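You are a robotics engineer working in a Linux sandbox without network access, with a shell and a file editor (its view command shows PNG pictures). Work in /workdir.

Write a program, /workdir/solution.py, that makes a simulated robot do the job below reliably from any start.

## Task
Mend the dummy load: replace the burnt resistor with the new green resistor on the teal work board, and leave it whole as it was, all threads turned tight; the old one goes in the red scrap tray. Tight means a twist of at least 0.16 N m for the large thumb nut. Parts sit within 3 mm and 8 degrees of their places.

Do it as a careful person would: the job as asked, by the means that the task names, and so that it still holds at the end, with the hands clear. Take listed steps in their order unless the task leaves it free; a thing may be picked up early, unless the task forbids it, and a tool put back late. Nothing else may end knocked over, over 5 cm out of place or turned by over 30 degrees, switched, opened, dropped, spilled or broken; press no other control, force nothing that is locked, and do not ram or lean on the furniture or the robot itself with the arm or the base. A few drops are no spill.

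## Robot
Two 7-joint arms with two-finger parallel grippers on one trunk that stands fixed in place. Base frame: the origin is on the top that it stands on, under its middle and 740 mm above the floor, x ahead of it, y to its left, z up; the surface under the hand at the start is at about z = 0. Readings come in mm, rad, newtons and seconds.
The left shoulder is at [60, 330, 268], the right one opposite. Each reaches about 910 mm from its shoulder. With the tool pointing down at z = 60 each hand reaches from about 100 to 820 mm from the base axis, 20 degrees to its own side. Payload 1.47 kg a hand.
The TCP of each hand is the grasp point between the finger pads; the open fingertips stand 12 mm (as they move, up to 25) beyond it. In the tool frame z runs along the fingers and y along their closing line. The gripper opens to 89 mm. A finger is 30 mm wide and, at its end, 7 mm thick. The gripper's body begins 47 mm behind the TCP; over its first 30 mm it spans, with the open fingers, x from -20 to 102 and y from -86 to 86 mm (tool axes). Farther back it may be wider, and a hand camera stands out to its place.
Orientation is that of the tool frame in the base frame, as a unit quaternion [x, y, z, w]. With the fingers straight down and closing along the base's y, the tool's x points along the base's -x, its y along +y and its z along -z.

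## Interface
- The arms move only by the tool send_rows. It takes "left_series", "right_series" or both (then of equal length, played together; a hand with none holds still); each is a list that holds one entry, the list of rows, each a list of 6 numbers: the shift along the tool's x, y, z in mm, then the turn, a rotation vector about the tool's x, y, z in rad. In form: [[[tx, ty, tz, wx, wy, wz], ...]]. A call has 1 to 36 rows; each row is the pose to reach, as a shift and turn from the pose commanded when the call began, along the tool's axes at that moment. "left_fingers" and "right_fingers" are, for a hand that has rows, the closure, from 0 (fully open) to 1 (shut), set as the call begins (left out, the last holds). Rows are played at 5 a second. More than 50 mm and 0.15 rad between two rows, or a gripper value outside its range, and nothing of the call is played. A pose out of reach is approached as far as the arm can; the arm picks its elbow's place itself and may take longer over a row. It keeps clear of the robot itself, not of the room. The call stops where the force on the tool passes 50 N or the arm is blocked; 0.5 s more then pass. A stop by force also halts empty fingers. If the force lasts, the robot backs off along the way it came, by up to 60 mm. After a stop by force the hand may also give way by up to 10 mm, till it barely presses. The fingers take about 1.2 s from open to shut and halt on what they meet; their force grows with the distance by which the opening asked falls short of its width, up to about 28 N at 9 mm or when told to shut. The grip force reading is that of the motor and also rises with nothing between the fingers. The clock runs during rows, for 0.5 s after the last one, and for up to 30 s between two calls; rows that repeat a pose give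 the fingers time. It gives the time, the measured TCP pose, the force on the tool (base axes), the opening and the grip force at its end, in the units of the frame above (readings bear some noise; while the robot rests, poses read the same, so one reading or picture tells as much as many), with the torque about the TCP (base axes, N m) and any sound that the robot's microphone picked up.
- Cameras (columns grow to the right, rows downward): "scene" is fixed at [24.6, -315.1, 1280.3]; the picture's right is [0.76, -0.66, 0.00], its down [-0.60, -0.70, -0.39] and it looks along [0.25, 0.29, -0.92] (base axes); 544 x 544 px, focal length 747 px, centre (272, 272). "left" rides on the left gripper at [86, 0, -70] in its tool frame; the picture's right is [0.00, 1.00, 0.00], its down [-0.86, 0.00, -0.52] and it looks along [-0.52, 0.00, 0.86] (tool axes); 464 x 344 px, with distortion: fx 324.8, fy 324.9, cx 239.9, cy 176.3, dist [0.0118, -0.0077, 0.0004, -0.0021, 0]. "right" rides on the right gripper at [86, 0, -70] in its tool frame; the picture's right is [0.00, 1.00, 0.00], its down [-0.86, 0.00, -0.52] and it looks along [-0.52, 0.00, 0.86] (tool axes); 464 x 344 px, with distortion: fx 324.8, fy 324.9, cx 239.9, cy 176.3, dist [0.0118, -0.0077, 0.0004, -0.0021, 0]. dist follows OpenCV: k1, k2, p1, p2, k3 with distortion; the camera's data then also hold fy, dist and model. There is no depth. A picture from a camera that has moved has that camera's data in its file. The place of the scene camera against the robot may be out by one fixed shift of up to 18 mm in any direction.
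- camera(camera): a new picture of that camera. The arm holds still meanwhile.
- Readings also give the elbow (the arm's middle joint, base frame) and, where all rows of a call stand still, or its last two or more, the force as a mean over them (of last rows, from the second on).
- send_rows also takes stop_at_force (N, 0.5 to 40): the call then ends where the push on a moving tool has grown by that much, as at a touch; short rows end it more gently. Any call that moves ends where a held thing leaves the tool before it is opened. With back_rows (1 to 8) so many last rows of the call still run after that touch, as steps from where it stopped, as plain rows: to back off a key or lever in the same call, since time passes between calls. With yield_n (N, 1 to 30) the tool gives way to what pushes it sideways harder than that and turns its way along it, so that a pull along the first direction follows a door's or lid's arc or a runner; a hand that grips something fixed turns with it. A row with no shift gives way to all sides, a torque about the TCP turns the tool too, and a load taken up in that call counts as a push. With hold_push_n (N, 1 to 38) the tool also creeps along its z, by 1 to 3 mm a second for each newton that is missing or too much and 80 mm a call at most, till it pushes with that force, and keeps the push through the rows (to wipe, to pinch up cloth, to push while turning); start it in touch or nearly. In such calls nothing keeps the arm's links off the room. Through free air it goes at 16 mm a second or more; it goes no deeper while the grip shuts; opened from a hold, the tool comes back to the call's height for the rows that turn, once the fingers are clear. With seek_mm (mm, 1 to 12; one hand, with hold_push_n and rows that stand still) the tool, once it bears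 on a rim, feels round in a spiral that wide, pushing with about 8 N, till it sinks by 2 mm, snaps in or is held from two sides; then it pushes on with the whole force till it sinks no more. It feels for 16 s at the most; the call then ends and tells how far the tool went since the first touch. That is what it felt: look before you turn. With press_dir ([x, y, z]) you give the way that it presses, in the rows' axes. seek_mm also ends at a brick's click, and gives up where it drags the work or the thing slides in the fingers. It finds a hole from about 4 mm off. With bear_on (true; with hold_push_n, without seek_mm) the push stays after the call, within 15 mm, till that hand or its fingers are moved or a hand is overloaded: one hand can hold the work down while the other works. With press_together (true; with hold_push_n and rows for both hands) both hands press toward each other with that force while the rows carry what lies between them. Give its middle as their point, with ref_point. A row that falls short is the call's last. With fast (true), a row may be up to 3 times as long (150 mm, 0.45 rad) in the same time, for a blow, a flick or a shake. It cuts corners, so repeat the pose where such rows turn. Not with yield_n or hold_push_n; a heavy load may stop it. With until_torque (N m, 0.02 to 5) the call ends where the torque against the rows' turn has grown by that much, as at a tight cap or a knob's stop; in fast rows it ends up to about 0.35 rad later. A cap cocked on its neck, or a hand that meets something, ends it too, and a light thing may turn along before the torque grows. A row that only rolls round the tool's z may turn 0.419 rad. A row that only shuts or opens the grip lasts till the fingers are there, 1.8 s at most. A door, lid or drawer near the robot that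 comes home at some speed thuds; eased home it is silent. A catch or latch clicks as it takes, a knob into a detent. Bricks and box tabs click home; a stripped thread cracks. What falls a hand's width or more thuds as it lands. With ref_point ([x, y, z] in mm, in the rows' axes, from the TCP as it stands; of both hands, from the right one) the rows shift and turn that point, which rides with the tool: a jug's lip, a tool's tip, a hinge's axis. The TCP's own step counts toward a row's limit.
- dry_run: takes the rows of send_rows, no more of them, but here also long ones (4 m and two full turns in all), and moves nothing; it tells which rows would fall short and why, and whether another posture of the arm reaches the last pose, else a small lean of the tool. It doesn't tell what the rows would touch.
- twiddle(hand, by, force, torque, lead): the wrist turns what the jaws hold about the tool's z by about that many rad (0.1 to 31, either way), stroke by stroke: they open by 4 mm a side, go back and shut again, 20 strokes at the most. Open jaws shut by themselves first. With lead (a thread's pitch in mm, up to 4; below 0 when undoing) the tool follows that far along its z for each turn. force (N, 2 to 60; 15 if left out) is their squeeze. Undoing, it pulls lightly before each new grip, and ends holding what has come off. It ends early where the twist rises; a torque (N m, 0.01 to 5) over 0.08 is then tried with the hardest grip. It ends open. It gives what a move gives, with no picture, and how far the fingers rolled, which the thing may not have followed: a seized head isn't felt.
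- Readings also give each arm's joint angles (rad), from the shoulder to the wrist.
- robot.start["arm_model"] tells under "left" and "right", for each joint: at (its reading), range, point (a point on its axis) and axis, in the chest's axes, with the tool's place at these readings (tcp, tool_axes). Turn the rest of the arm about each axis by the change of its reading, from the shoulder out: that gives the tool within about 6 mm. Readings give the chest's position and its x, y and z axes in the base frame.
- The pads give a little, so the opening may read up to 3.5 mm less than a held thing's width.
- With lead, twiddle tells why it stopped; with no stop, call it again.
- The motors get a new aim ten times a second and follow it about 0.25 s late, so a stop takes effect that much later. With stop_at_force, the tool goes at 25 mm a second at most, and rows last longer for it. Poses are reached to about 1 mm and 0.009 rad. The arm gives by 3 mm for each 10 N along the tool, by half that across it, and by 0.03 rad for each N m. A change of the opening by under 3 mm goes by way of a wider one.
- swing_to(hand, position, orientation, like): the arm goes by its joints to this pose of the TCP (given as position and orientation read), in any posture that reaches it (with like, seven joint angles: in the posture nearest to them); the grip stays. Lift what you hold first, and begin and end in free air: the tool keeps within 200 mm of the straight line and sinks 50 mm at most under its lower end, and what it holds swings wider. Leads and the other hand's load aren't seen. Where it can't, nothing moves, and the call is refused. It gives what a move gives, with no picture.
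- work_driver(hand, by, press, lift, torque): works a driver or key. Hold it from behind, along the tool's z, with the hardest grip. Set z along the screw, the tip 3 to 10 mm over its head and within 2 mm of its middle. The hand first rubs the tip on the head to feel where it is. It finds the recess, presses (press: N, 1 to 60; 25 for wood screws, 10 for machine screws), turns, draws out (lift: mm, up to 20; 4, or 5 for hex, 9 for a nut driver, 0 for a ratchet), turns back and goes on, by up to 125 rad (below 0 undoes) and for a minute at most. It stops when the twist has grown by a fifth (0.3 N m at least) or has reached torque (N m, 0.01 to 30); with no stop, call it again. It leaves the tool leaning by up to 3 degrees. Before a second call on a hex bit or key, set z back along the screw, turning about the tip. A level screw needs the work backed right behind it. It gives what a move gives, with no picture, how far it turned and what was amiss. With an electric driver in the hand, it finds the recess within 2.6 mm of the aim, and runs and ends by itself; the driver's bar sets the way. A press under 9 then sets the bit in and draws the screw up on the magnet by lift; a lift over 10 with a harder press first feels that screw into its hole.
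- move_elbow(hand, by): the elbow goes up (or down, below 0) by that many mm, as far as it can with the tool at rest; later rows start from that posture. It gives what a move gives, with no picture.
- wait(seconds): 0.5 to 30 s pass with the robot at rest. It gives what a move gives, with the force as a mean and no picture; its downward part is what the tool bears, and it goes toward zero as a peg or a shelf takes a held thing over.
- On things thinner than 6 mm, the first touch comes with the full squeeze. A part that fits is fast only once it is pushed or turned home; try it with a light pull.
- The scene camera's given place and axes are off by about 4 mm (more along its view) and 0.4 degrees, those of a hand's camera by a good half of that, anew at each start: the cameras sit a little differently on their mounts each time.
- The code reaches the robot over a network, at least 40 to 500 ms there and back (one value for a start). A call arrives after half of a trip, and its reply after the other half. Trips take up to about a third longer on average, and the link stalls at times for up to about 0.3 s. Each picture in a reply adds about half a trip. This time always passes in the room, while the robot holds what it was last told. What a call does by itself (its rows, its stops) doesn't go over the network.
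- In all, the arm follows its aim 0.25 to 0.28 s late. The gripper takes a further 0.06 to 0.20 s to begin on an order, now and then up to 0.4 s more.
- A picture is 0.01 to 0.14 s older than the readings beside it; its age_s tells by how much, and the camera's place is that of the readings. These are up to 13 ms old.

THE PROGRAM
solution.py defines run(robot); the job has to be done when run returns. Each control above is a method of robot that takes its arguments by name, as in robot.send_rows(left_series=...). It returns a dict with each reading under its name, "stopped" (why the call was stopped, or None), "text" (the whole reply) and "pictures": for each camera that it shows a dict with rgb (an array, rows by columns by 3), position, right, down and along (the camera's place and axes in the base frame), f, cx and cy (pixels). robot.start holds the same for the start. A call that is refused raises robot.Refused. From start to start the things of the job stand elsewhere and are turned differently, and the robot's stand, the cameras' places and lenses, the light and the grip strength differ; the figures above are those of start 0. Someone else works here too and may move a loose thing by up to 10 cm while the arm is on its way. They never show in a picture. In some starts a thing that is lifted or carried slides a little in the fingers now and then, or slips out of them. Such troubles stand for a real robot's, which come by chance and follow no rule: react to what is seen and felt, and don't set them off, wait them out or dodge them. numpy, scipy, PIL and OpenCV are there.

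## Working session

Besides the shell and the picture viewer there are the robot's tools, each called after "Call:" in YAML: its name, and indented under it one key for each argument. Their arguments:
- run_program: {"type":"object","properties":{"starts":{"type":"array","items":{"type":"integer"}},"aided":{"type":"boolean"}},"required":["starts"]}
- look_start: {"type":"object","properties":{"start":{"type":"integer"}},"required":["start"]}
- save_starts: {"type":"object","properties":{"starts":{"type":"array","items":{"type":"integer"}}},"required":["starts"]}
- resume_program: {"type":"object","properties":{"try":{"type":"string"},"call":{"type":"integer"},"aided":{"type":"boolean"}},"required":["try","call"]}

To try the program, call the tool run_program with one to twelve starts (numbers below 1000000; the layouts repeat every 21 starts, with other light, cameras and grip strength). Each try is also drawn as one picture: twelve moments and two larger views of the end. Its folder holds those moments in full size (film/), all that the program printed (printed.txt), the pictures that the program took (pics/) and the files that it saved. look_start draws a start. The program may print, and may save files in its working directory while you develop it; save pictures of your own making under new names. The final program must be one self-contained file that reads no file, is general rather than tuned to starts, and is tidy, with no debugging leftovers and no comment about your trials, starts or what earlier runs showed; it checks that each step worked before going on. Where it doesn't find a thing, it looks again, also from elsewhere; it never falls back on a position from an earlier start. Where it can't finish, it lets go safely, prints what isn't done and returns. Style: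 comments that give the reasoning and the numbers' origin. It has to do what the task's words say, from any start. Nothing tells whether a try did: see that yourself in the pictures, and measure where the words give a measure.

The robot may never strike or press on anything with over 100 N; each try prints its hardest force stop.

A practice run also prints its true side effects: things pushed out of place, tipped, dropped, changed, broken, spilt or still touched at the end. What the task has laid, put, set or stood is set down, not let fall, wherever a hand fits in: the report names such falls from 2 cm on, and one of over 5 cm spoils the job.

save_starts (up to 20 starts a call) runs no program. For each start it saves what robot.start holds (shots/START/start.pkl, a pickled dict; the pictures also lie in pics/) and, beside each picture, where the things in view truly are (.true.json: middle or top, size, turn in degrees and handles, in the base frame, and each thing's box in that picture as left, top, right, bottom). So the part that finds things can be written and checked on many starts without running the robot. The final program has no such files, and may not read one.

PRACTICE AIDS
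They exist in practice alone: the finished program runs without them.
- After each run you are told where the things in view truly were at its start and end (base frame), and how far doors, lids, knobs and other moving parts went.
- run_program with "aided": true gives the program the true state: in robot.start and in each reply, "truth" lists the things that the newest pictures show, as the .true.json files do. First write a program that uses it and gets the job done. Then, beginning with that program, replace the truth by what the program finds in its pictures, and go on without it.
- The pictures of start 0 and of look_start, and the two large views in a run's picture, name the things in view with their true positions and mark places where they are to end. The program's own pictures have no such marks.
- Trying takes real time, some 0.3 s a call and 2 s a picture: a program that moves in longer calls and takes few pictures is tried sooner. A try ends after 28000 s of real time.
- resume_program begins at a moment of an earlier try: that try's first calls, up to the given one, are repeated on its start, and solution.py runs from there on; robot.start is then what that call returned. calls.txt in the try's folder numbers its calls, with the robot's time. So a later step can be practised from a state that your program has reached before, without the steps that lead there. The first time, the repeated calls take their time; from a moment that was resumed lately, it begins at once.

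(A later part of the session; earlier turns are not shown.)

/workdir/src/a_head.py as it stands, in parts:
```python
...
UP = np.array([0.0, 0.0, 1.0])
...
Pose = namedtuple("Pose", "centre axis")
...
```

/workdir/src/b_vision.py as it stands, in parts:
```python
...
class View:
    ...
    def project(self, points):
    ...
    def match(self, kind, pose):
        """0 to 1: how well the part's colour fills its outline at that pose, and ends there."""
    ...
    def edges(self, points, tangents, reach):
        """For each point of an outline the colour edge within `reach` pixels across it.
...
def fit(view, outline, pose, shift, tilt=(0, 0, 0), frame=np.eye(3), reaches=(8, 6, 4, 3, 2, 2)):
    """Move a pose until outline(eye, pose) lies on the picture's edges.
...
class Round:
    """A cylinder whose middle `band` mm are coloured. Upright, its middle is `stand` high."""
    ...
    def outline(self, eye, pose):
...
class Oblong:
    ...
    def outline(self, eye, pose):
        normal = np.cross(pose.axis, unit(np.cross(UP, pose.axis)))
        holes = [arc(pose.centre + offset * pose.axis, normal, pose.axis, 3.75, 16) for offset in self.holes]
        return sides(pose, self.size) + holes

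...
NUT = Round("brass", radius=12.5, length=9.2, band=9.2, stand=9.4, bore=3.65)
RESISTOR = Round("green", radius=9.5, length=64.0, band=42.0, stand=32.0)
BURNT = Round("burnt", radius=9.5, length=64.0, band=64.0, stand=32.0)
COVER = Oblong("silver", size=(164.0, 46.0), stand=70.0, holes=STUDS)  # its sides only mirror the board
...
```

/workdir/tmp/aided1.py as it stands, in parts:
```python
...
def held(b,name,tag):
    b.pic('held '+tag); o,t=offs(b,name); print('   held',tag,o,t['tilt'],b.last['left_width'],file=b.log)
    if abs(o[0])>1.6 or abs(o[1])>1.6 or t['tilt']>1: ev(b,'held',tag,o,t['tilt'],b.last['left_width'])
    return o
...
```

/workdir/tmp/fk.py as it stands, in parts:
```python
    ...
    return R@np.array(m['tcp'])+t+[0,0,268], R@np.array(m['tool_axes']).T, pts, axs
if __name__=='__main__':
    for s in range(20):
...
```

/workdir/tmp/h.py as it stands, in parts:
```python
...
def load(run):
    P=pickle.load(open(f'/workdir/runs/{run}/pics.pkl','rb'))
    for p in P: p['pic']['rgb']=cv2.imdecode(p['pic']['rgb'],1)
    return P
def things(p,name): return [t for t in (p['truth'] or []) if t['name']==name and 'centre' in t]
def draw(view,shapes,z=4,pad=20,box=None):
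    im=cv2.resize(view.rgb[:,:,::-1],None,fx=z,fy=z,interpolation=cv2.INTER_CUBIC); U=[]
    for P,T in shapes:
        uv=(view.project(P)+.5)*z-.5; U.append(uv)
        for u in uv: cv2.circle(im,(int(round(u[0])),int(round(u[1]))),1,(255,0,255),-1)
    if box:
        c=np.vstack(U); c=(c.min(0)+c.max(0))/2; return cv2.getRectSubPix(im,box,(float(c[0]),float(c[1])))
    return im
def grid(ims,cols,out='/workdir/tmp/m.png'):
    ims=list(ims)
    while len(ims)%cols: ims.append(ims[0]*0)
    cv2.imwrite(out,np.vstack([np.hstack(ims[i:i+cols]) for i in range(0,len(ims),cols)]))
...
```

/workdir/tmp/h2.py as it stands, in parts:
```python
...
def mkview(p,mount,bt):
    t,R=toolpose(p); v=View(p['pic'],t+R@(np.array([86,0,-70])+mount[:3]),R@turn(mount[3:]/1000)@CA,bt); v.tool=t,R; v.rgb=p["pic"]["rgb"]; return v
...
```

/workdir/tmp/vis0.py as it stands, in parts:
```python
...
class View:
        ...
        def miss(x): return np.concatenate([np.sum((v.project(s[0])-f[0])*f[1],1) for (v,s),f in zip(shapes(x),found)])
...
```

```bash
cd /workdir; cat tmp/h.py; cat tmp/h2.py; cat tmp/t5.py; cat tmp/t6.py; cat tmp/dump.py; cat tmp/lg.py
```

```text
import pickle,cv2,numpy as np,glob
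np.set_printoptions(precision=2,suppress=True,linewidth=220)
def load(run):
    P=pickle.load(open(f'/workdir/runs/{run}/pics.pkl','rb'))
    for p in P: p['pic']['rgb']=cv2.imdecode(p['pic']['rgb'],1)
    return P
def things(p,name): return [t for t in (p['truth'] or []) if t['name']==name and 'centre' in t]
def draw(view,shapes,z=4,pad=20,box=None):
    im=cv2.resize(view.rgb[:,:,::-1],None,fx=z,fy=z,interpolation=cv2.INTER_CUBIC); U=[]
    for P,T in shapes:
        uv=(view.project(P)+.5)*z-.5; U.append(uv)
        for u in uv: cv2.circle(im,(int(round(u[0])),int(round(u[1]))),1,(255,0,255),-1)
    if box:
        c=np.vstack(U); c=(c.min(0)+c.max(0))/2; return cv2.getRectSubPix(im,box,(float(c[0]),float(c[1])))
    return im
def grid(ims,cols,out='/workdir/tmp/m.png'):
    ims=list(ims)
    while len(ims)%cols: ims.append(ims[0]*0)
    cv2.imwrite(out,np.vstack([np.hstack(ims[i:i+cols]) for i in range(0,len(ims),cols)]))
from scipy.spatial.transform import Rotation as _R
def toolpose(p): return np.array(p['read']['left_position']),_R.from_quat(p['read']['left_orientation']).as_matrix()
import sys; sys.path.insert(0,'/workdir/tmp')
from h import *
exec(open('/workdir/src/a_head.py').read()+open('/workdir/src/b_vision.py').read())
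CA=turn([0,-np.arctan2(0.5171,0.8559),0])@np.array([[0,-1,0],[1,0,0],[0,0,1.]])
def mkview(p,mount,bt):
    t,R=toolpose(p); v=View(p['pic'],t+R@(np.array([86,0,-70])+mount[:3]),R@turn(mount[3:]/1000)@CA,bt); v.tool=t,R; v.rgb=p["pic"]["rgb"]; return v
def setup(run):
    P=load(run); t=tints(P[0]['pic']['rgb']); bt=np.median(t[teal(t)],0)
    C=[p for p in P if p['tag'] in('cal','survey')]
    nuts=sorted([np.array(t['centre'],float) for t in things(C[2],'large thumb nut')],key=lambda p:p[1]); obs=[]
    for p in C:
        v=mkview(p,np.zeros(6),bt)
        for m,pose,f in sightings(v,NUT,[103]):
            if m<0.55 or pose.axis[2]<0.5: continue
            k=int(np.argmin([gap(pose.centre,n) for n in nuts]))
            if gap(pose.centre,nuts[k])>10: continue
            pose,q=fit(v,NUT.outline,pose,(3,3,0))
            if q>0.6: obs.append((v,k,v.project(pose.centre)))
    def res(x):
        r=[]
        for v,k,uv in obs:
            t,R=v.tool; v.eye=t+R@(np.array([86,0,-70])+x[:3]); v.axes=R@turn(x[3:6]/1000)@CA
            r.append((v.project(np.r_[x[6+2*k:8+2*k],112.4])-uv)/0.3)
        return np.r_[np.ravel(r),x[:3]/2.5,x[3:6]/5]
    o=least_squares(res,np.r_[np.zeros(6),nuts[0][:2],nuts[1][:2]]); x=o.x
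    return P,x[:6],bt,(len(obs),x[6:8]-nuts[0][:2],x[8:]-nuts[1][:2])
from h2 import *
import time
D={}
for s in range(12):
    t0=time.time(); P,mount,bt,info=setup(f'008_start{s}'); print(s,mount,info,'%.1fs'%(time.time()-t0)); D[s]=(mount,bt)
    for p in P[:2]:
        v=mkview(p,mount,bt)
        for kind,name,fl,dz in((NUT,'large thumb nut',[103,9],2.4),(RESISTOR,'green resistor',[9],0),(COVER,'vented cover',[33,9],35),(TRAY,'red scrap tray',[9],13),(BURNT,'burnt resistor',[9],0)):
            out=[]
            for m,pose,f in sightings(v,kind,fl)[:4]:
                T=things(p,name); e=min([pose.centre-np.array(t['centre'])-dz*UP for t in T],key=np.linalg.norm) if T else pose.centre
                if m>0.45: out.append('%.2f %s%s'%(m,e.round().astype(int),'' if pose.axis[2] or kind in(COVER,TRAY) else 'L'))
            if s in(0,5,7,8,11) and out: print('    ',name[:9],out)
pickle.dump(D,open('/workdir/tmp/cal008.pkl','wb'))
from h2 import *
D=pickle.load(open('cal008.pkl','rb')); ims=[]
dims=[]
for s in range(12):
    P=load(f'008_start{s}'); mount,bt=D[s]; out=[]
    for p in P:
        if p['tag'] in('survey','pre new'):
            v=mkview(p,mount,bt)
            for m,pose,f in sightings(v,RESISTOR,[9])[:2]:
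                T=things(p,'green resistor')
                if not T: continue
                t=min(T,key=lambda t:gap(pose.centre,t['centre'])); e=pose.centre-t['centre']
                if m>0.4 and np.linalg.norm(e)<40:
                    o='%s %.2f %s%s'%(p['tag'][:3],m,e.round().astype(int),'' if pose.axis[2] else 'L')
                    if p['tag']=='pre new' and pose.axis[2]:
                        p2,q=fit(v,RESISTOR.outline,pose,(3,3,0)); o+=' fit %s %.2f'%(p2.centre-t['centre'],q); ims.append(draw(v,RESISTOR.outline(v.eye,p2),box=(300,400)))
                    out.append(o)
    print(s,out)
grid(ims,6)
import pickle,sys,cv2,numpy as np
# dump.py out cols scale  run:tag[:k] ...
out,cols,sc=sys.argv[1],int(sys.argv[2]),float(sys.argv[3]); ims=[]
for a in sys.argv[4:]:
    run,tag,*k=a.split(':'); P=pickle.load(open(f'runs/{run}/pics.pkl','rb'))
    S=[(i,p) for i,p in enumerate(P) if (p['tag']==tag if not tag.isdigit() else i==int(tag))]
    if k: S=[S[int(j)] for j in k[0].split(',') if int(j)<len(S)]
    for i,p in S:
        im=cv2.imdecode(p['pic']['rgb'],1)[:,:,::-1].copy(); im=cv2.resize(im,(int(464*sc),int(344*sc)),interpolation=cv2.INTER_CUBIC)
        cv2.putText(im,f"{run[4:]} {i} {p['tag']}",(3,12),0,0.4,(0,255,255),1); ims.append(im)
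while len(ims)%cols: ims.append(ims[0]*0)
cv2.imwrite(out,np.vstack([np.hstack(ims[i:i+cols]) for i in range(0,len(ims),cols)]))
import sys,re
f=sys.argv[1]; t0=float(sys.argv[2]); t1=float(sys.argv[3]); t=0
for l in open(f'runs/{f}/log.txt'):
    m=re.match(r'\d+ t([\d.]+) ',l)
    if m: t=float(m.group(1))
    if t0<=t<=t1:
        l=re.sub(r'^\d+ ','',l.strip()); l=re.sub(r' q \[[^\]]*\]','',l); l=re.sub(r' err \[[^\]]*\] \[[^\]]*\]','',l); l=re.sub(r' T \[[^\]]*\]','',l)
        l=l.replace('send_rows ','').replace("'left_fingers'","f").replace("'stop_at_force'","saf").replace('the force on the tool changed by as much as was asked','FORCE').replace("; the commanded pose now lies on the row's line, as far along as the tool got",'').replace(' []','').replace('{} ','')
        print(re.sub(r'\s+',' ',l)[:230])
```

```bash
cd /workdir; python3 tmp/dump.py tmp/m.png 4 0.9 008_start0:survey "008_start0:cal:0,2" "008_start0:held nut:0,1" "008_start0:laid nut:0" "008_start0:held cover:0,1" "008_start0:laid cover" 008_start0:open "008_start0:pre burnt" "008_start0:held burnt:0" "008_start0:pre tray"
```

```text
(no output)
```

View /workdir/tmp/m.png

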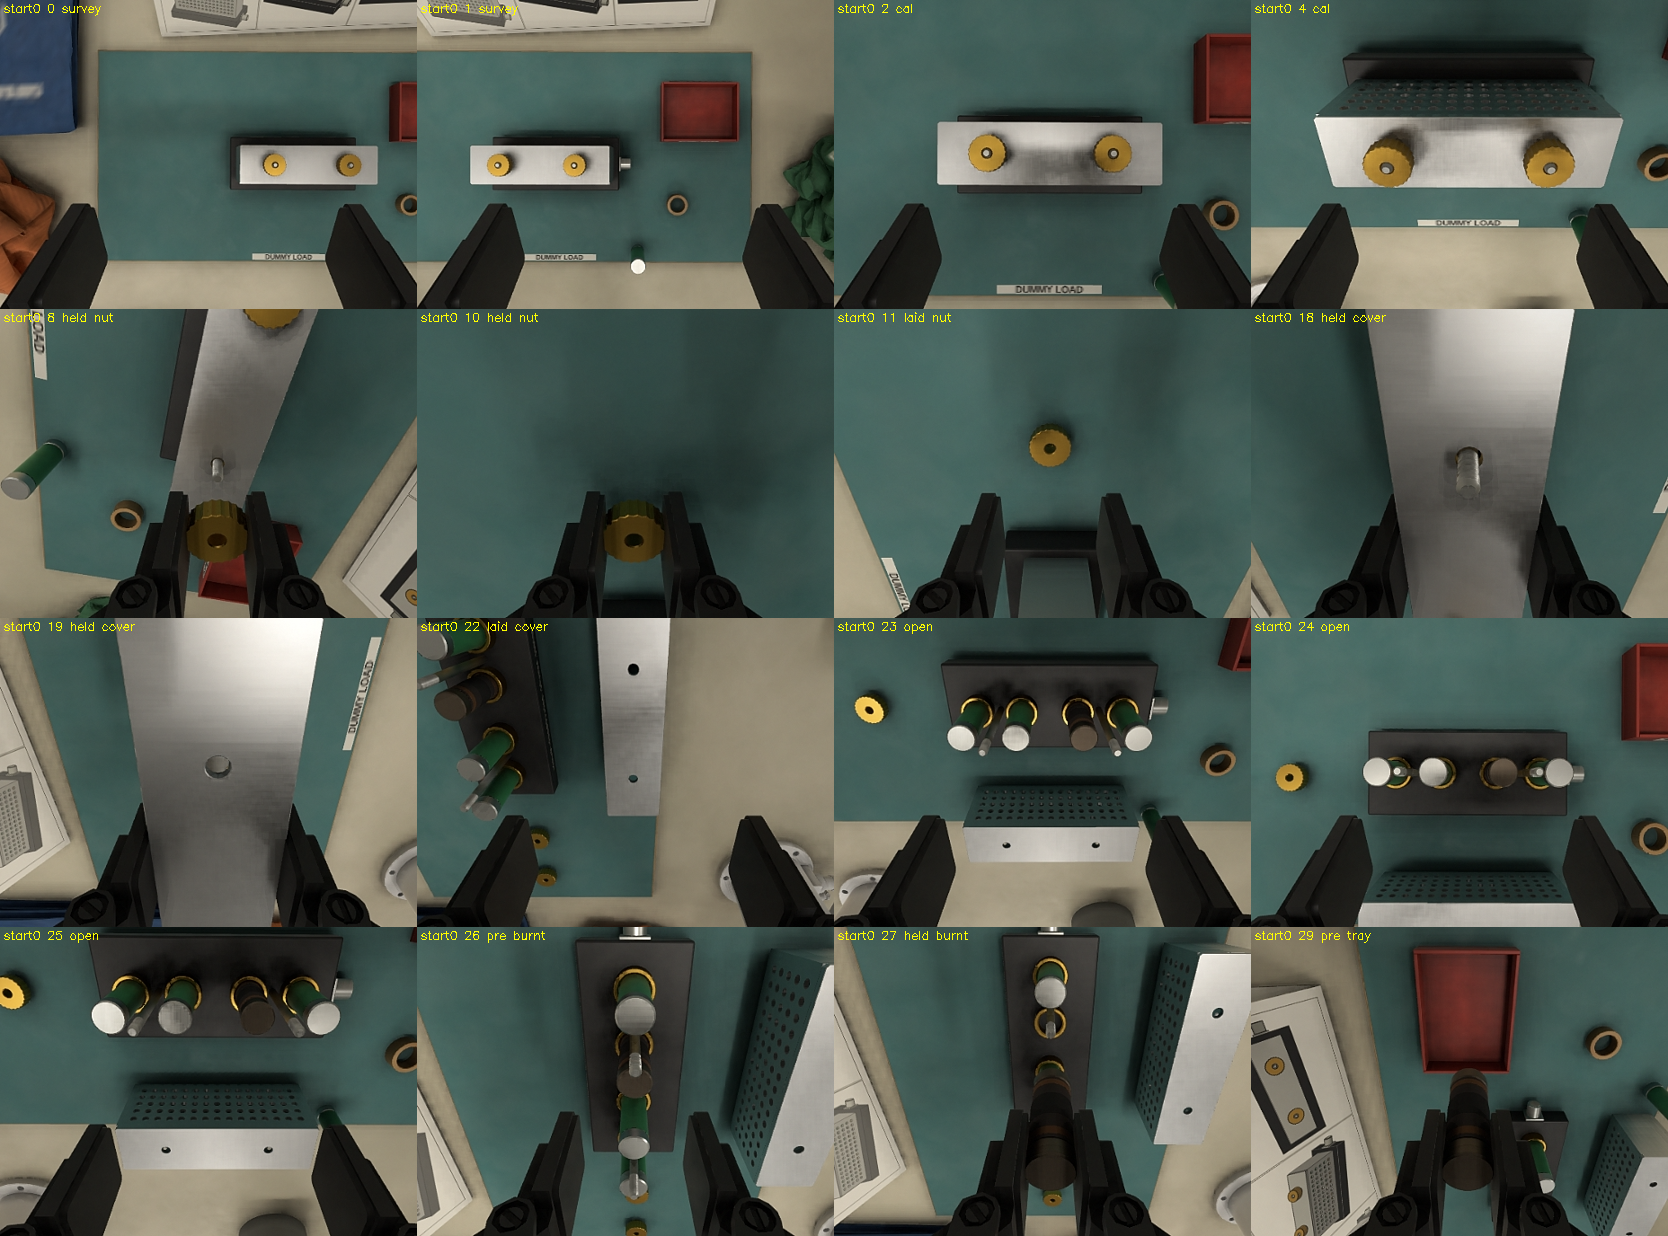

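```bash
cd /workdir/tmp; cat > t7.py <<'EOF'
from h2 import *
import time
D=pickle.load(open('cal008.pkl','rb')); ims={}
def inhand(v,kind,depth):
    t,R=v.tool
    ax=-R[:,2] if isinstance(kind,Round) else R[:,0]
    c=[Pose(t+R[:,2]*(depth+s),ax) for s in range(-6,31,2)]
    m=[v.match(kind,p) for p in c]
    p=c[int(np.argmax(m))]
    p2,q=fit(v,kind.outline,p,(2,1.5,3),(0,5,1 if kind is COVER else 0),R)
    return max(m),p,p2,q
for tag,kind,name,dz,depth in(('held nut',NUT,'large thumb nut',2.4,17),('held new',RESISTOR,'green resistor',0,35),('held burnt',BURNT,'burnt resistor',0,35),('held cover',COVER,'vented cover',35,1)):
    E=[]
    for s in range(12):
        P=load(f'008_start{s}'); mount,bt=D[s]
        for i,p in enumerate(P):
            if p['tag']==tag:
                v=mkview(p,mount,bt); t,R=v.tool
                T=min(things(p,name),key=lambda T:np.linalg.norm(T['centre']-t-R[:,2]*25)); c=np.array(T['centre'])+dz*UP
                m,p1,p2,q=inhand(v,kind,depth)
                e=R.T@(p2.centre-c); ax=R.T@p2.axis
                E.append(np.r_[s,i,m,q,(R.T@(p1.centre-c))[2],e,np.degrees(ax[0] if kind is not COVER else ax[2]),R.T@(c-t)])
                ims[(tag,s,i)]=draw(v,kind.outline(v.eye,p2),z=2,box=(300,400))
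    E=np.array(E); print(tag,len(E)); print(' mean',E[:,2:].mean(0)); print(' std ',E[:,2:].std(0)); print(' min ',E[:,2:].min(0)); print(' max ',E[:,2:].max(0))
    bad=np.argsort(-np.abs(E[:,5:8]-np.median(E[:,5:8],0)).max(1))[:4]; print(E[bad])
    pickle.dump([ims[(tag,int(E[b,0]),int(E[b,1]))] for b in bad]+[ims[(tag,int(E[b,0]),int(E[b,1]))] for b in (0,5)],open(f'ims_{tag[5:]}.pkl','wb'))
grid(sum([pickle.load(open(f'ims_{t}.pkl','rb')) for t in('nut','new','burnt','cover')],[]),6)
EOF
time python3 t7.py
```

```text
held nut 91
 mean [ 0.87  0.65 -2.48 -2.14  0.56 -2.3  -0.38  2.13 -0.59 18.58]
 std  [ 0.17  0.15 20.31 20.78  5.23 20.11  2.24 20.91  5.38 19.78]
 min  [   0.      0.1  -145.9  -198.48   -1.18 -145.03  -10.46  -16.1   -51.2     1.6 ]
 max  [  0.97   0.8    9.4   17.15  49.81  11.18   5.09 199.78   0.85 156.9 ]
[[   7.     47.      0.      0.1  -127.01 -198.48    4.57 -125.35    0.93  199.78   -5.83  138.01]
 [   7.     46.      0.      0.1  -145.9    17.15   49.81 -145.03    0.97  -16.1   -51.2   156.9 ]
 [   2.     57.      0.52    0.39    9.3    -0.04   -0.63   11.18   -5.79   -0.08    0.29    1.7 ]
 [   2.     59.      0.52    0.39    8.6    -0.21    0.24   10.62   -5.72   -0.07   -0.53    2.4 ]]
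held new 38
 mean [ 0.84  0.58 -1.76 -0.49  0.06  0.44 -1.29  0.25 -0.04 36.55]
 std  [0.09 0.08 0.83 1.04 0.41 0.71 0.97 0.44 0.37 5.2 ]
 min  [ 0.46  0.33 -4.3  -3.95 -0.86 -2.28 -2.03 -0.57 -0.7  34.  ]
 max  [ 0.9   0.73  0.7   2.01  0.97  1.95  2.66  1.25  0.98 59.3 ]
[[10.   36.    0.84  0.43 -3.   -3.95  0.93  0.99  2.66 -0.15 -0.55 36.  ]
 [ 9.   36.    0.89  0.54 -2.1  -3.92  0.31  1.95  1.8   0.35 -0.25 35.1 ]
 [ 9.   39.    0.46  0.33 -4.3   2.01 -0.51 -2.28 -1.56 -0.45  0.98 59.3 ]
 [ 6.   37.    0.81  0.59 -0.9   0.42  0.37 -0.72 -1.32  0.7  -0.5  35.9 ]]
held burnt 24
 mean [ 0.59  0.54  0.04 -0.23 -0.09  0.03 -1.65  0.28  0.1  35.05]
 std  [0.02 0.09 2.47 1.34 0.33 2.4  2.19 0.66 0.35 0.79]
 min  [ 0.55  0.3  -7.4  -1.68 -0.57 -8.74 -7.12 -0.85 -0.5  33.8 ]
 max  [ 0.63  0.68  2.6   2.3   0.48  2.11  4.81  1.55  0.64 36.6 ]
[[ 9.   30.    0.58  0.3  -7.4  -0.29  0.47 -8.74 -3.41  0.   -0.5  36.4 ]
 [11.   30.    0.61  0.5  -6.6   1.28  0.22 -6.2   4.81  0.9  -0.1  35.6 ]
 [ 1.   27.    0.55  0.32  2.6   2.3   0.07  0.7  -7.12 -0.8  -0.4  34.4 ]
 [ 5.   27.    0.57  0.54  2.    2.19 -0.45 -0.14 -4.38  0.15  0.45 35.  ]]
held cover 71
 mean [ 0.86  0.85 -7.27 -5.91  4.2  -7.82 -0.09  5.63 -4.21  9.39]
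 std  [ 0.23  0.24 31.3  24.57 23.94 31.26  0.42 24.59 23.94 32.42]
 min  [   0.      0.03 -147.03 -171.24  -81.96 -148.67   -2.24  -32.2  -134.6    -0.6 ]
 max  [  0.97   1.     2.6   31.91 134.25   1.56   0.72 170.7   81.67 142.03]
[[  10.     43.      0.13    0.12 -109.73 -171.24  134.25 -107.82   -2.24  170.7  -134.6   140.73]
 [  10.     42.      0.07    0.24 -146.34   30.91   84.64 -148.67   -2.16  -32.2   -84.7   141.34]
 [   9.     44.      0.09    0.11 -147.03  -43.02  -81.96 -147.65   -0.84   42.23   81.67  142.03]
 [   9.     43.      0.25    0.06 -130.93  -39.78   36.55 -130.92    0.42   39.68  -37.42  141.93]]
real	0m21.843s
user	0m21.694s
sys	0m0.559s
```

View /workdir/tmp/m.png

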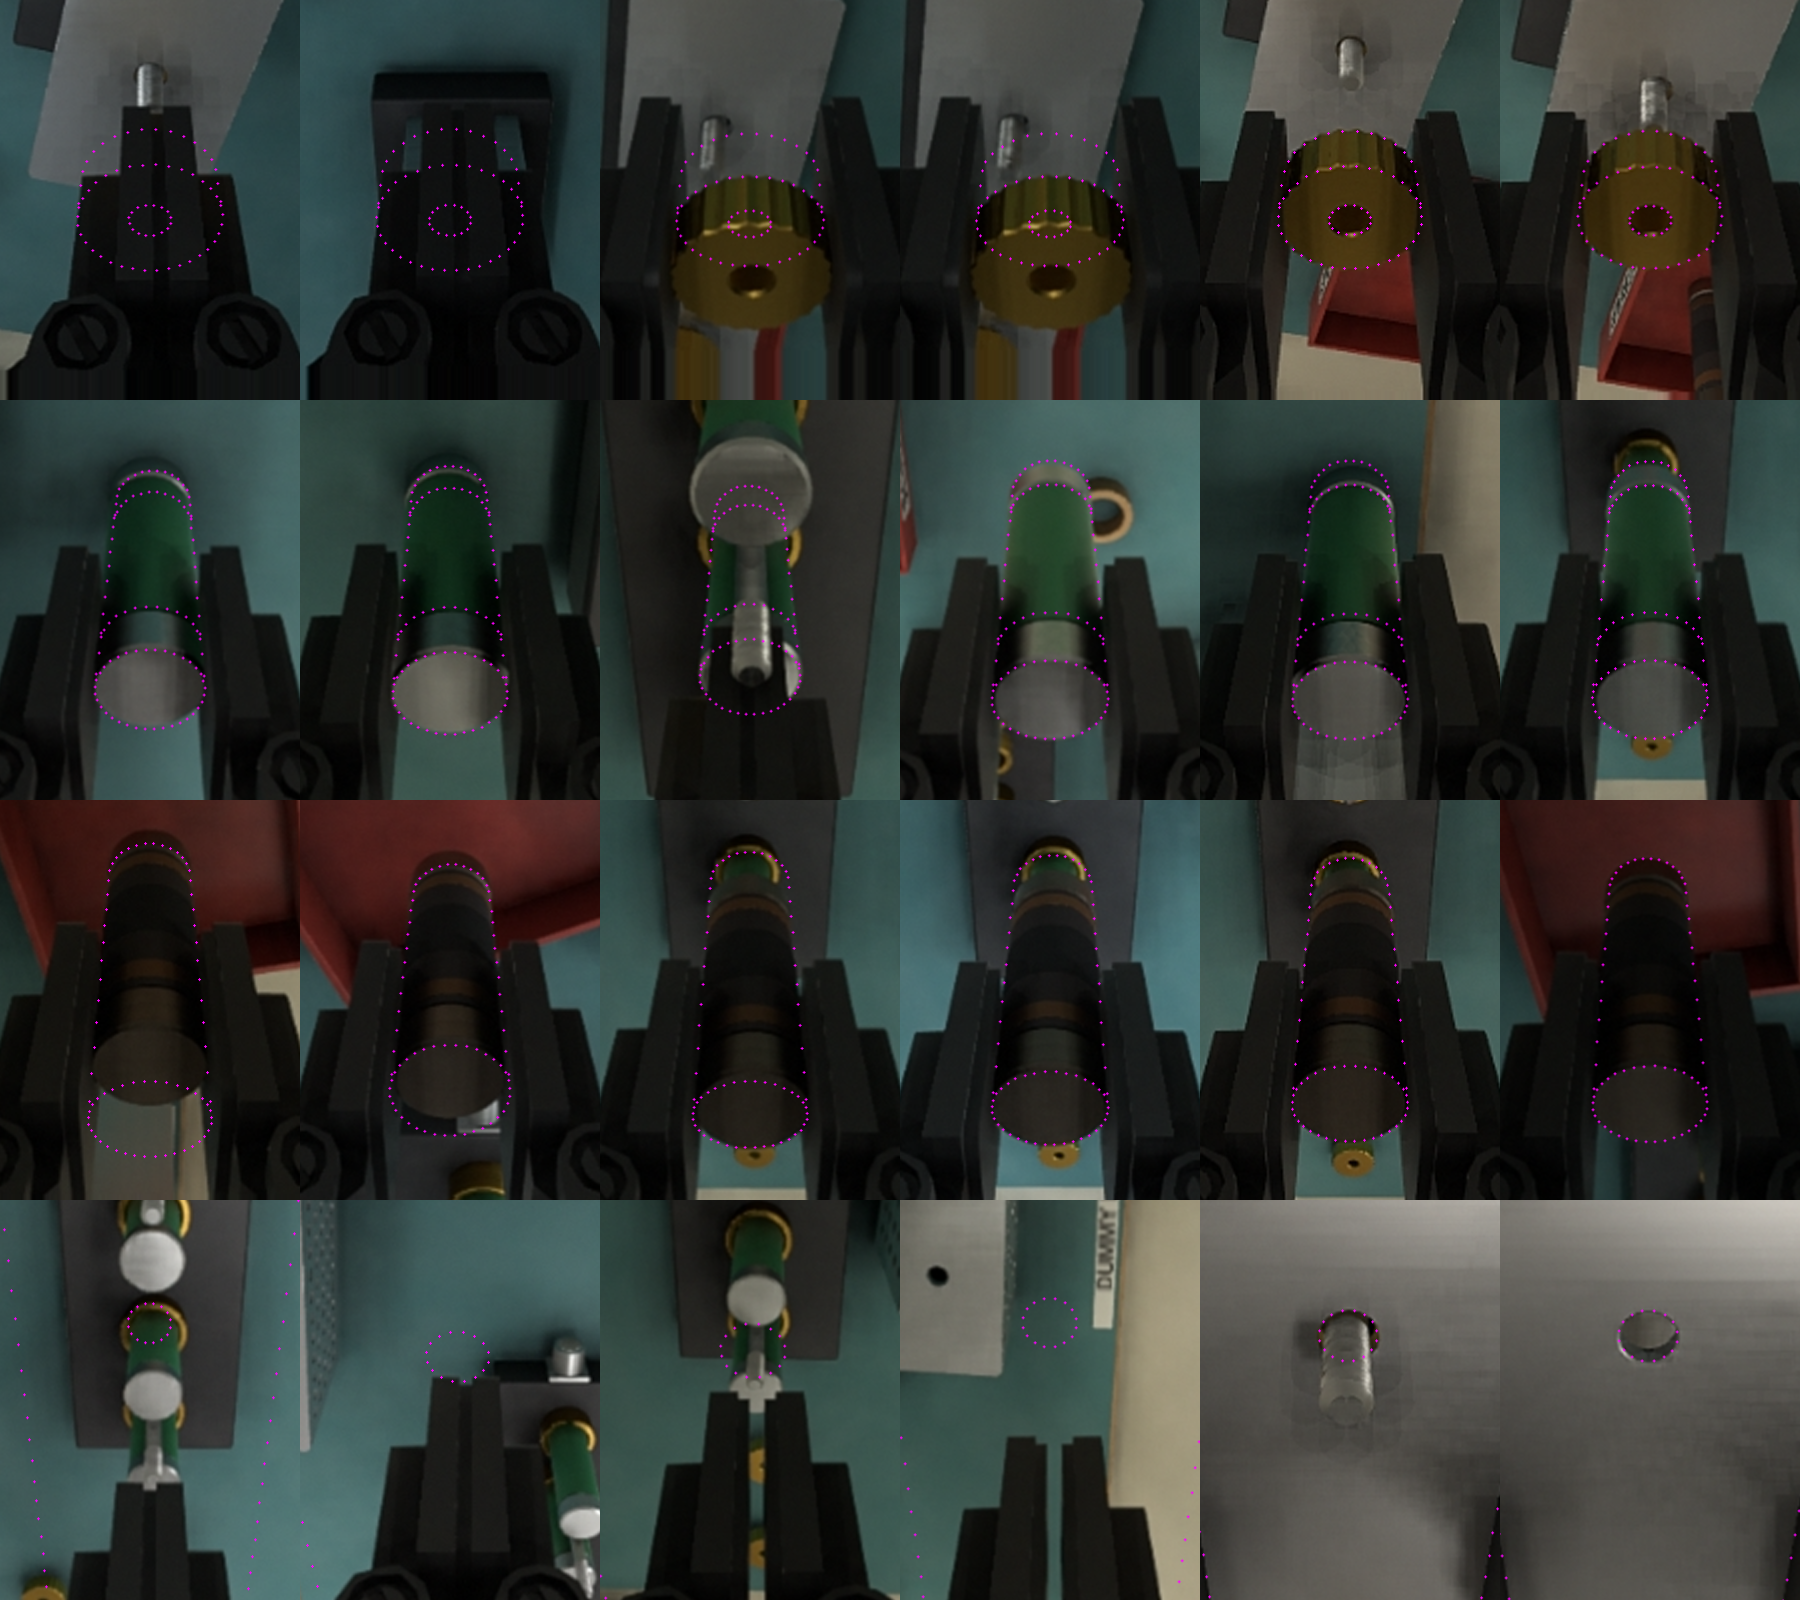

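```bash
cd /workdir/tmp; cat > t8.py <<'EOF'
from h2 import *
D=pickle.load(open('cal008.pkl','rb'))
ALL={s:load(f'008_start{s}') for s in range(12)}
def cases(tag,name,dz):
    for s in range(12):
        mount,bt=D[s]
        for i,p in enumerate(ALL[s]):
            if p['tag']==tag and p['read']['left_width']>12:
                v=mkview(p,mount,bt); t,R=v.tool
                T=min(things(p,name),key=lambda T:np.linalg.norm(T['centre']-t-R[:,2]*25)); c=np.array(T['centre'])+dz*UP
                if np.linalg.norm(c-t)<70 or tag.startswith('pre'): yield s,i,v,c,T
if __name__=='__main__':
  for tag in('held new','pre new'):
    M=[]
    for s,i,v,c,T in cases(tag,'green resistor',0):
        pose=Pose(c,UP); L=RESISTOR.outline(v.eye,pose); row=[]
        for P,Tn in L:
            e,ac,w=v.edges(P,Tn,4); miss=np.sum((e-v.project(P))*ac,1); row.append(np.median(miss[w>0.3]) if (w>0.3).any() else np.nan)
        M.append(row)
    M=np.array(M); print(tag,'near, far, flank, band far, flank, band near'); print(np.nanmedian(M,0)); print(np.nanstd(M,0))
  ims=[]
  for s,i,v,c,T in list(cases('held new','green resistor',0))[::5][:6]:
    ims.append(draw(v,RESISTOR.outline(v.eye,Pose(c,UP)),z=4,box=(300,620)))
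  grid(ims,6)
EOF
time python3 t8.py
```

```text
held new near, far, flank, band far, flank, band near
[ 0.37  0.57  0.31 -0.76 -0.11  3.08]
[0.51 1.04 0.7  0.54 0.86 1.65]
pre new near, far, flank, band far, flank, band near
[-0.29  0.35  0.05 -0.15 -0.2   1.56]
[0.27 0.95 0.31 0.31 0.37 0.21]
real	0m5.634s
user	0m5.113s
sys	0m0.838s
```

View /workdir/tmp/m.png

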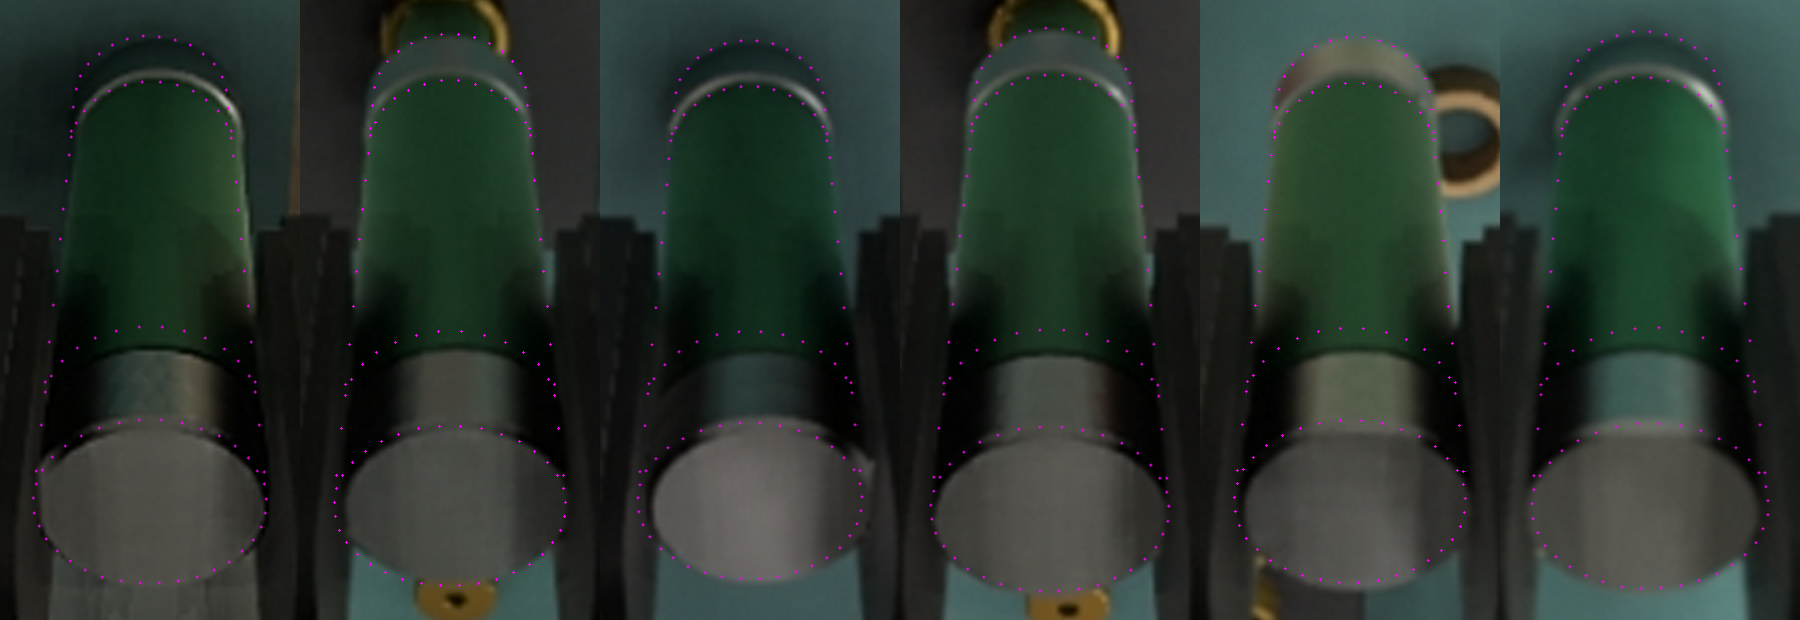

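```bash
cd /workdir/tmp; cat > t9.py <<'EOF'
from t8 import *
def inhand(v,kind,depth,tilt,reaches):
    t,R=v.tool
    ax=-R[:,2] if isinstance(kind,Round) else R[:,0]
    c=[Pose(t+R[:,2]*(depth+s),ax) for s in range(-20,31,1)]
    m=[v.match(kind,p) for p in c]
    p=c[int(np.argmax(m))]
    p2,q=fit(v,kind.outline,p,(2,1.5,3),(0,tilt,1 if kind is COVER else 0),R,reaches)
    return max(m),p,p2,q
def test(tag,kind,name,dz,depth,tilt,reaches=(8,6,4,3,2,2),show=0):
    E=[]
    for s,i,v,c,T in cases(tag,name,dz):
        t,R=v.tool
        m,p1,p2,q=inhand(v,kind,depth,tilt,reaches)
        e=R.T@(p2.centre-c); ax=R.T@p2.axis
        low=R.T@(p2.centre-p2.axis*32-c+UP*32)
        E.append(np.r_[s,i,m,q,(R.T@(p1.centre-c))[2],e,np.degrees(ax[0] if kind is not COVER else ax[2]),low[0] if kind is not COVER else np.degrees(ax[1]),R.T@(c-t)])
    E=np.array(E); print(tag,tilt,reaches,len(E)); print(' mean',E[:,2:].mean(0)); print(' std ',E[:,2:].std(0)); print(' min ',E[:,2:].min(0)); print(' max ',E[:,2:].max(0))
    if show: bad=np.argsort(-np.abs(E[:,5:8]-np.median(E[:,5:8],0)).max(1))[:show]; print(E[bad])
if __name__=='__main__':
  for band in(45,46,47):
    K=Round('green',9.5,64,band,32); print(band)
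    test('held new',K,'green resistor',0,35,1.0,(5,4,3,2,2))
  test('held new',K,'green resistor',0,35,0,(5,4,3,2,2))
  test('held nut',NUT,'large thumb nut',2.4,17,2,show=3)
  test('held cover',COVER,'vented cover',35,1,2,show=3)
EOF
time python3 t9.py
```

```text
45
held new 1.0 (5, 4, 3, 2, 2) 37
 mean [ 0.88  0.69 -0.77 -1.19  0.05  0.9  -0.97 -0.67  0.27 -0.07 35.93]
 std  [0.07 0.08 0.51 0.43 0.39 0.5  0.33 0.47 0.43 0.34 3.66]
 min  [ 0.5   0.56 -2.   -1.96 -0.94 -0.3  -1.32 -2.16 -0.57 -0.7  34.  ]
 max  [ 0.94  0.84  0.7  -0.18  0.99  1.69  0.36  0.27  1.25  0.6  51.2 ]
46
held new 1.0 (5, 4, 3, 2, 2) 37
 mean [ 0.87  0.69 -0.37 -1.21  0.07  0.86 -0.72 -0.82  0.27 -0.07 35.93]
 std  [0.07 0.07 0.62 0.39 0.41 0.48 0.37 0.45 0.43 0.34 3.66]
 min  [ 0.5   0.56 -2.   -1.94 -0.98 -0.32 -1.14 -2.2  -0.57 -0.7  34.  ]
 max  [ 0.93  0.84  1.7  -0.35  1.02  1.63  0.74  0.02  1.25  0.6  51.2 ]
47
held new 1.0 (5, 4, 3, 2, 2) 37
 mean [ 0.86  0.64 -0.02 -1.1   0.08  0.7  -0.46 -0.86  0.27 -0.07 35.93]
 std  [0.07 0.07 0.54 0.47 0.41 0.47 0.45 0.49 0.43 0.34 3.66]
 min  [ 0.49  0.52 -1.   -1.88 -1.02 -0.44 -1.07 -2.09 -0.57 -0.7  34.  ]
 max  [ 0.91  0.82  1.7  -0.27  1.06  1.59  1.17  0.12  1.25  0.6  51.2 ]
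held new 0 (5, 4, 3, 2, 2) 37
 mean [ 0.86  0.61 -0.02 -0.86  0.07  0.38  0.   -0.88  0.27 -0.07 35.93]
 std  [0.07 0.06 0.54 0.45 0.39 0.61 0.   0.46 0.43 0.34 3.66]
 min  [ 0.49  0.51 -1.   -2.36 -1.03 -0.78 -0.   -2.36 -0.57 -0.7  34.  ]
 max  [ 0.91  0.76  1.7   0.05  1.06  2.2   0.   -0.04  1.25  0.6  51.2 ]
held nut 2 (8, 6, 4, 3, 2, 2) 89
 mean [ 0.93  0.7  -0.41 -0.25 -0.06 -0.34 -0.15 -0.17  0.12  0.04 15.68]
 std  [0.03 0.05 2.12 0.61 0.37 2.1  0.77 0.76 0.68 0.35 4.07]
 min  [  0.81   0.56 -13.6   -4.04  -1.18 -14.13  -1.73  -4.14  -1.27  -0.7    1.6 ]
 max  [ 0.97  0.81  1.9   1.03  0.79  1.32  1.31  1.33  3.14  0.85 18.8 ]
[[  2.    47.     0.81   0.56 -13.6   -1.63   0.01 -14.13   0.85  -2.11   2.2   -0.35  17.6 ]
 [  2.    48.     0.81   0.63 -13.52  -4.04  -0.73 -13.26   0.59  -4.14   3.14   0.57  17.52]
 [  6.    51.     0.96   0.79  -1.2    0.13   0.36  -1.61  -0.49   0.36   0.03  -0.33  18.2 ]]
held cover 2 (8, 6, 4, 3, 2, 2) 65
 mean [ 0.93  0.92  0.87 -2.94  0.02  0.28 -0.02 -0.01  2.68 -0.03  1.13]
 std  [ 0.05  0.08  0.62 11.55  0.31  0.55  0.16  0.1  11.62  0.29  0.68]
 min  [  0.71   0.63  -0.5  -55.71  -0.61  -1.09  -0.33  -0.18  -1.    -0.6   -0.6 ]
 max  [ 0.97  1.    2.6   0.78  0.65  1.57  0.26  0.18 55.71  0.6   2.46]
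[[  1.    41.     0.9    0.63   1.54 -55.71   0.07   0.94  -0.19   0.01  55.71  -0.14   2.46]
 [  1.    42.     0.9    0.65   0.6  -55.7    0.31   0.88  -0.33  -0.09  55.7   -0.33   2.4 ]
 [  1.    43.     0.89   0.66   1.6  -54.9   -0.34   0.85  -0.2   -0.    54.9    0.28   2.4 ]]
real	0m22.985s
user	0m22.651s
sys	0m0.801s
```

```bash
cd /workdir; python3 tmp/dump.py tmp/m.png 4 1 008_start2:45 008_start2:46 008_start2:47 008_start2:48  008_start2:55 008_start2:56 008_start2:57 008_start2:58; grep -n "@@" runs/008_start2/log.txt | cut -c1-250; cat tmp/slides.py | head -30
```

```text
163:@@ burnt at [  0. -24.  -3.]
208:@@ res retry [364.  111.4 109.8] [-0.35  0.35 34.7 ]
249:@@ held nut [ 2.2  -0.36 20.  ] 0 23.8
254:@@ held nut [ 3.12  0.57 19.92] 0 23.8
296:@@ screwed turns 6.01 124.0 [364.0, 93.0, 124.0] 134.0 0 0.367 the twist at the wrist rose to the torque asked for
305:@@ MOVED large thumb nut [359. 301.  16.] [364.  93. 124.] 0
322:@@ nut retry [363.7 178.7 128.2] [-0.05  0.52  4.5 ]
328:@@ nut retry [363.6 179.  128.4] [-0.19  0.28  4.5 ]
334:@@ nut retry [363.6 178.5 128.1] [-0.09  0.3   4.1 ]
340:@@ nut retry [364.4 178.4 128.4] [ 0.35 -0.2   4.4 ]
346:@@ nut retry [364.5 179.  128.1] [-0.08 -0.52  4.8 ]
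352:@@ nut retry [363.9 178.6 128. ] [0.18 0.06 4.  ]
359:@@ screwed turns 0.22 110.0 [348.0, 150.0, 110.0] -175.0 0 6.004 None
import sys,re,numpy as np
for f in sys.argv[1:]:
    seg=[];prev=None
    def flush():
        global seg
        if len(seg)>2:
            a=np.array([s[1] for s in seg]); rng=a.max(0)-a.min(0); tl=max(s[2] for s in seg)
            if rng.max()>1.7 or tl>0: print(f.split('/')[1],'t%.0f w%.0f'%(seg[0][0],seg[0][3]),[(s[0],s[1].tolist(),s[2]) for i,s in enumerate(seg) if i==0 or np.abs(s[1]-seg[i-1][1]).max()>1.2 or s[2]!=seg[i-1][2]][:6])
        seg=[]
    for l in open(f):
        m=re.search(r'^\d+ t([\d.]+) .* w ([\d.]+) ([\d.]+) q .*HELD \[([^\]]*)\] tilt (\d+)',l)
        if not m: continue
        t,w,g=map(float,m.groups()[:3]); o=np.array(m.group(4).split(),float)
        if g>15 and w>10: seg.append((t,o,int(m.group(5)),w))
        else: flush()
```

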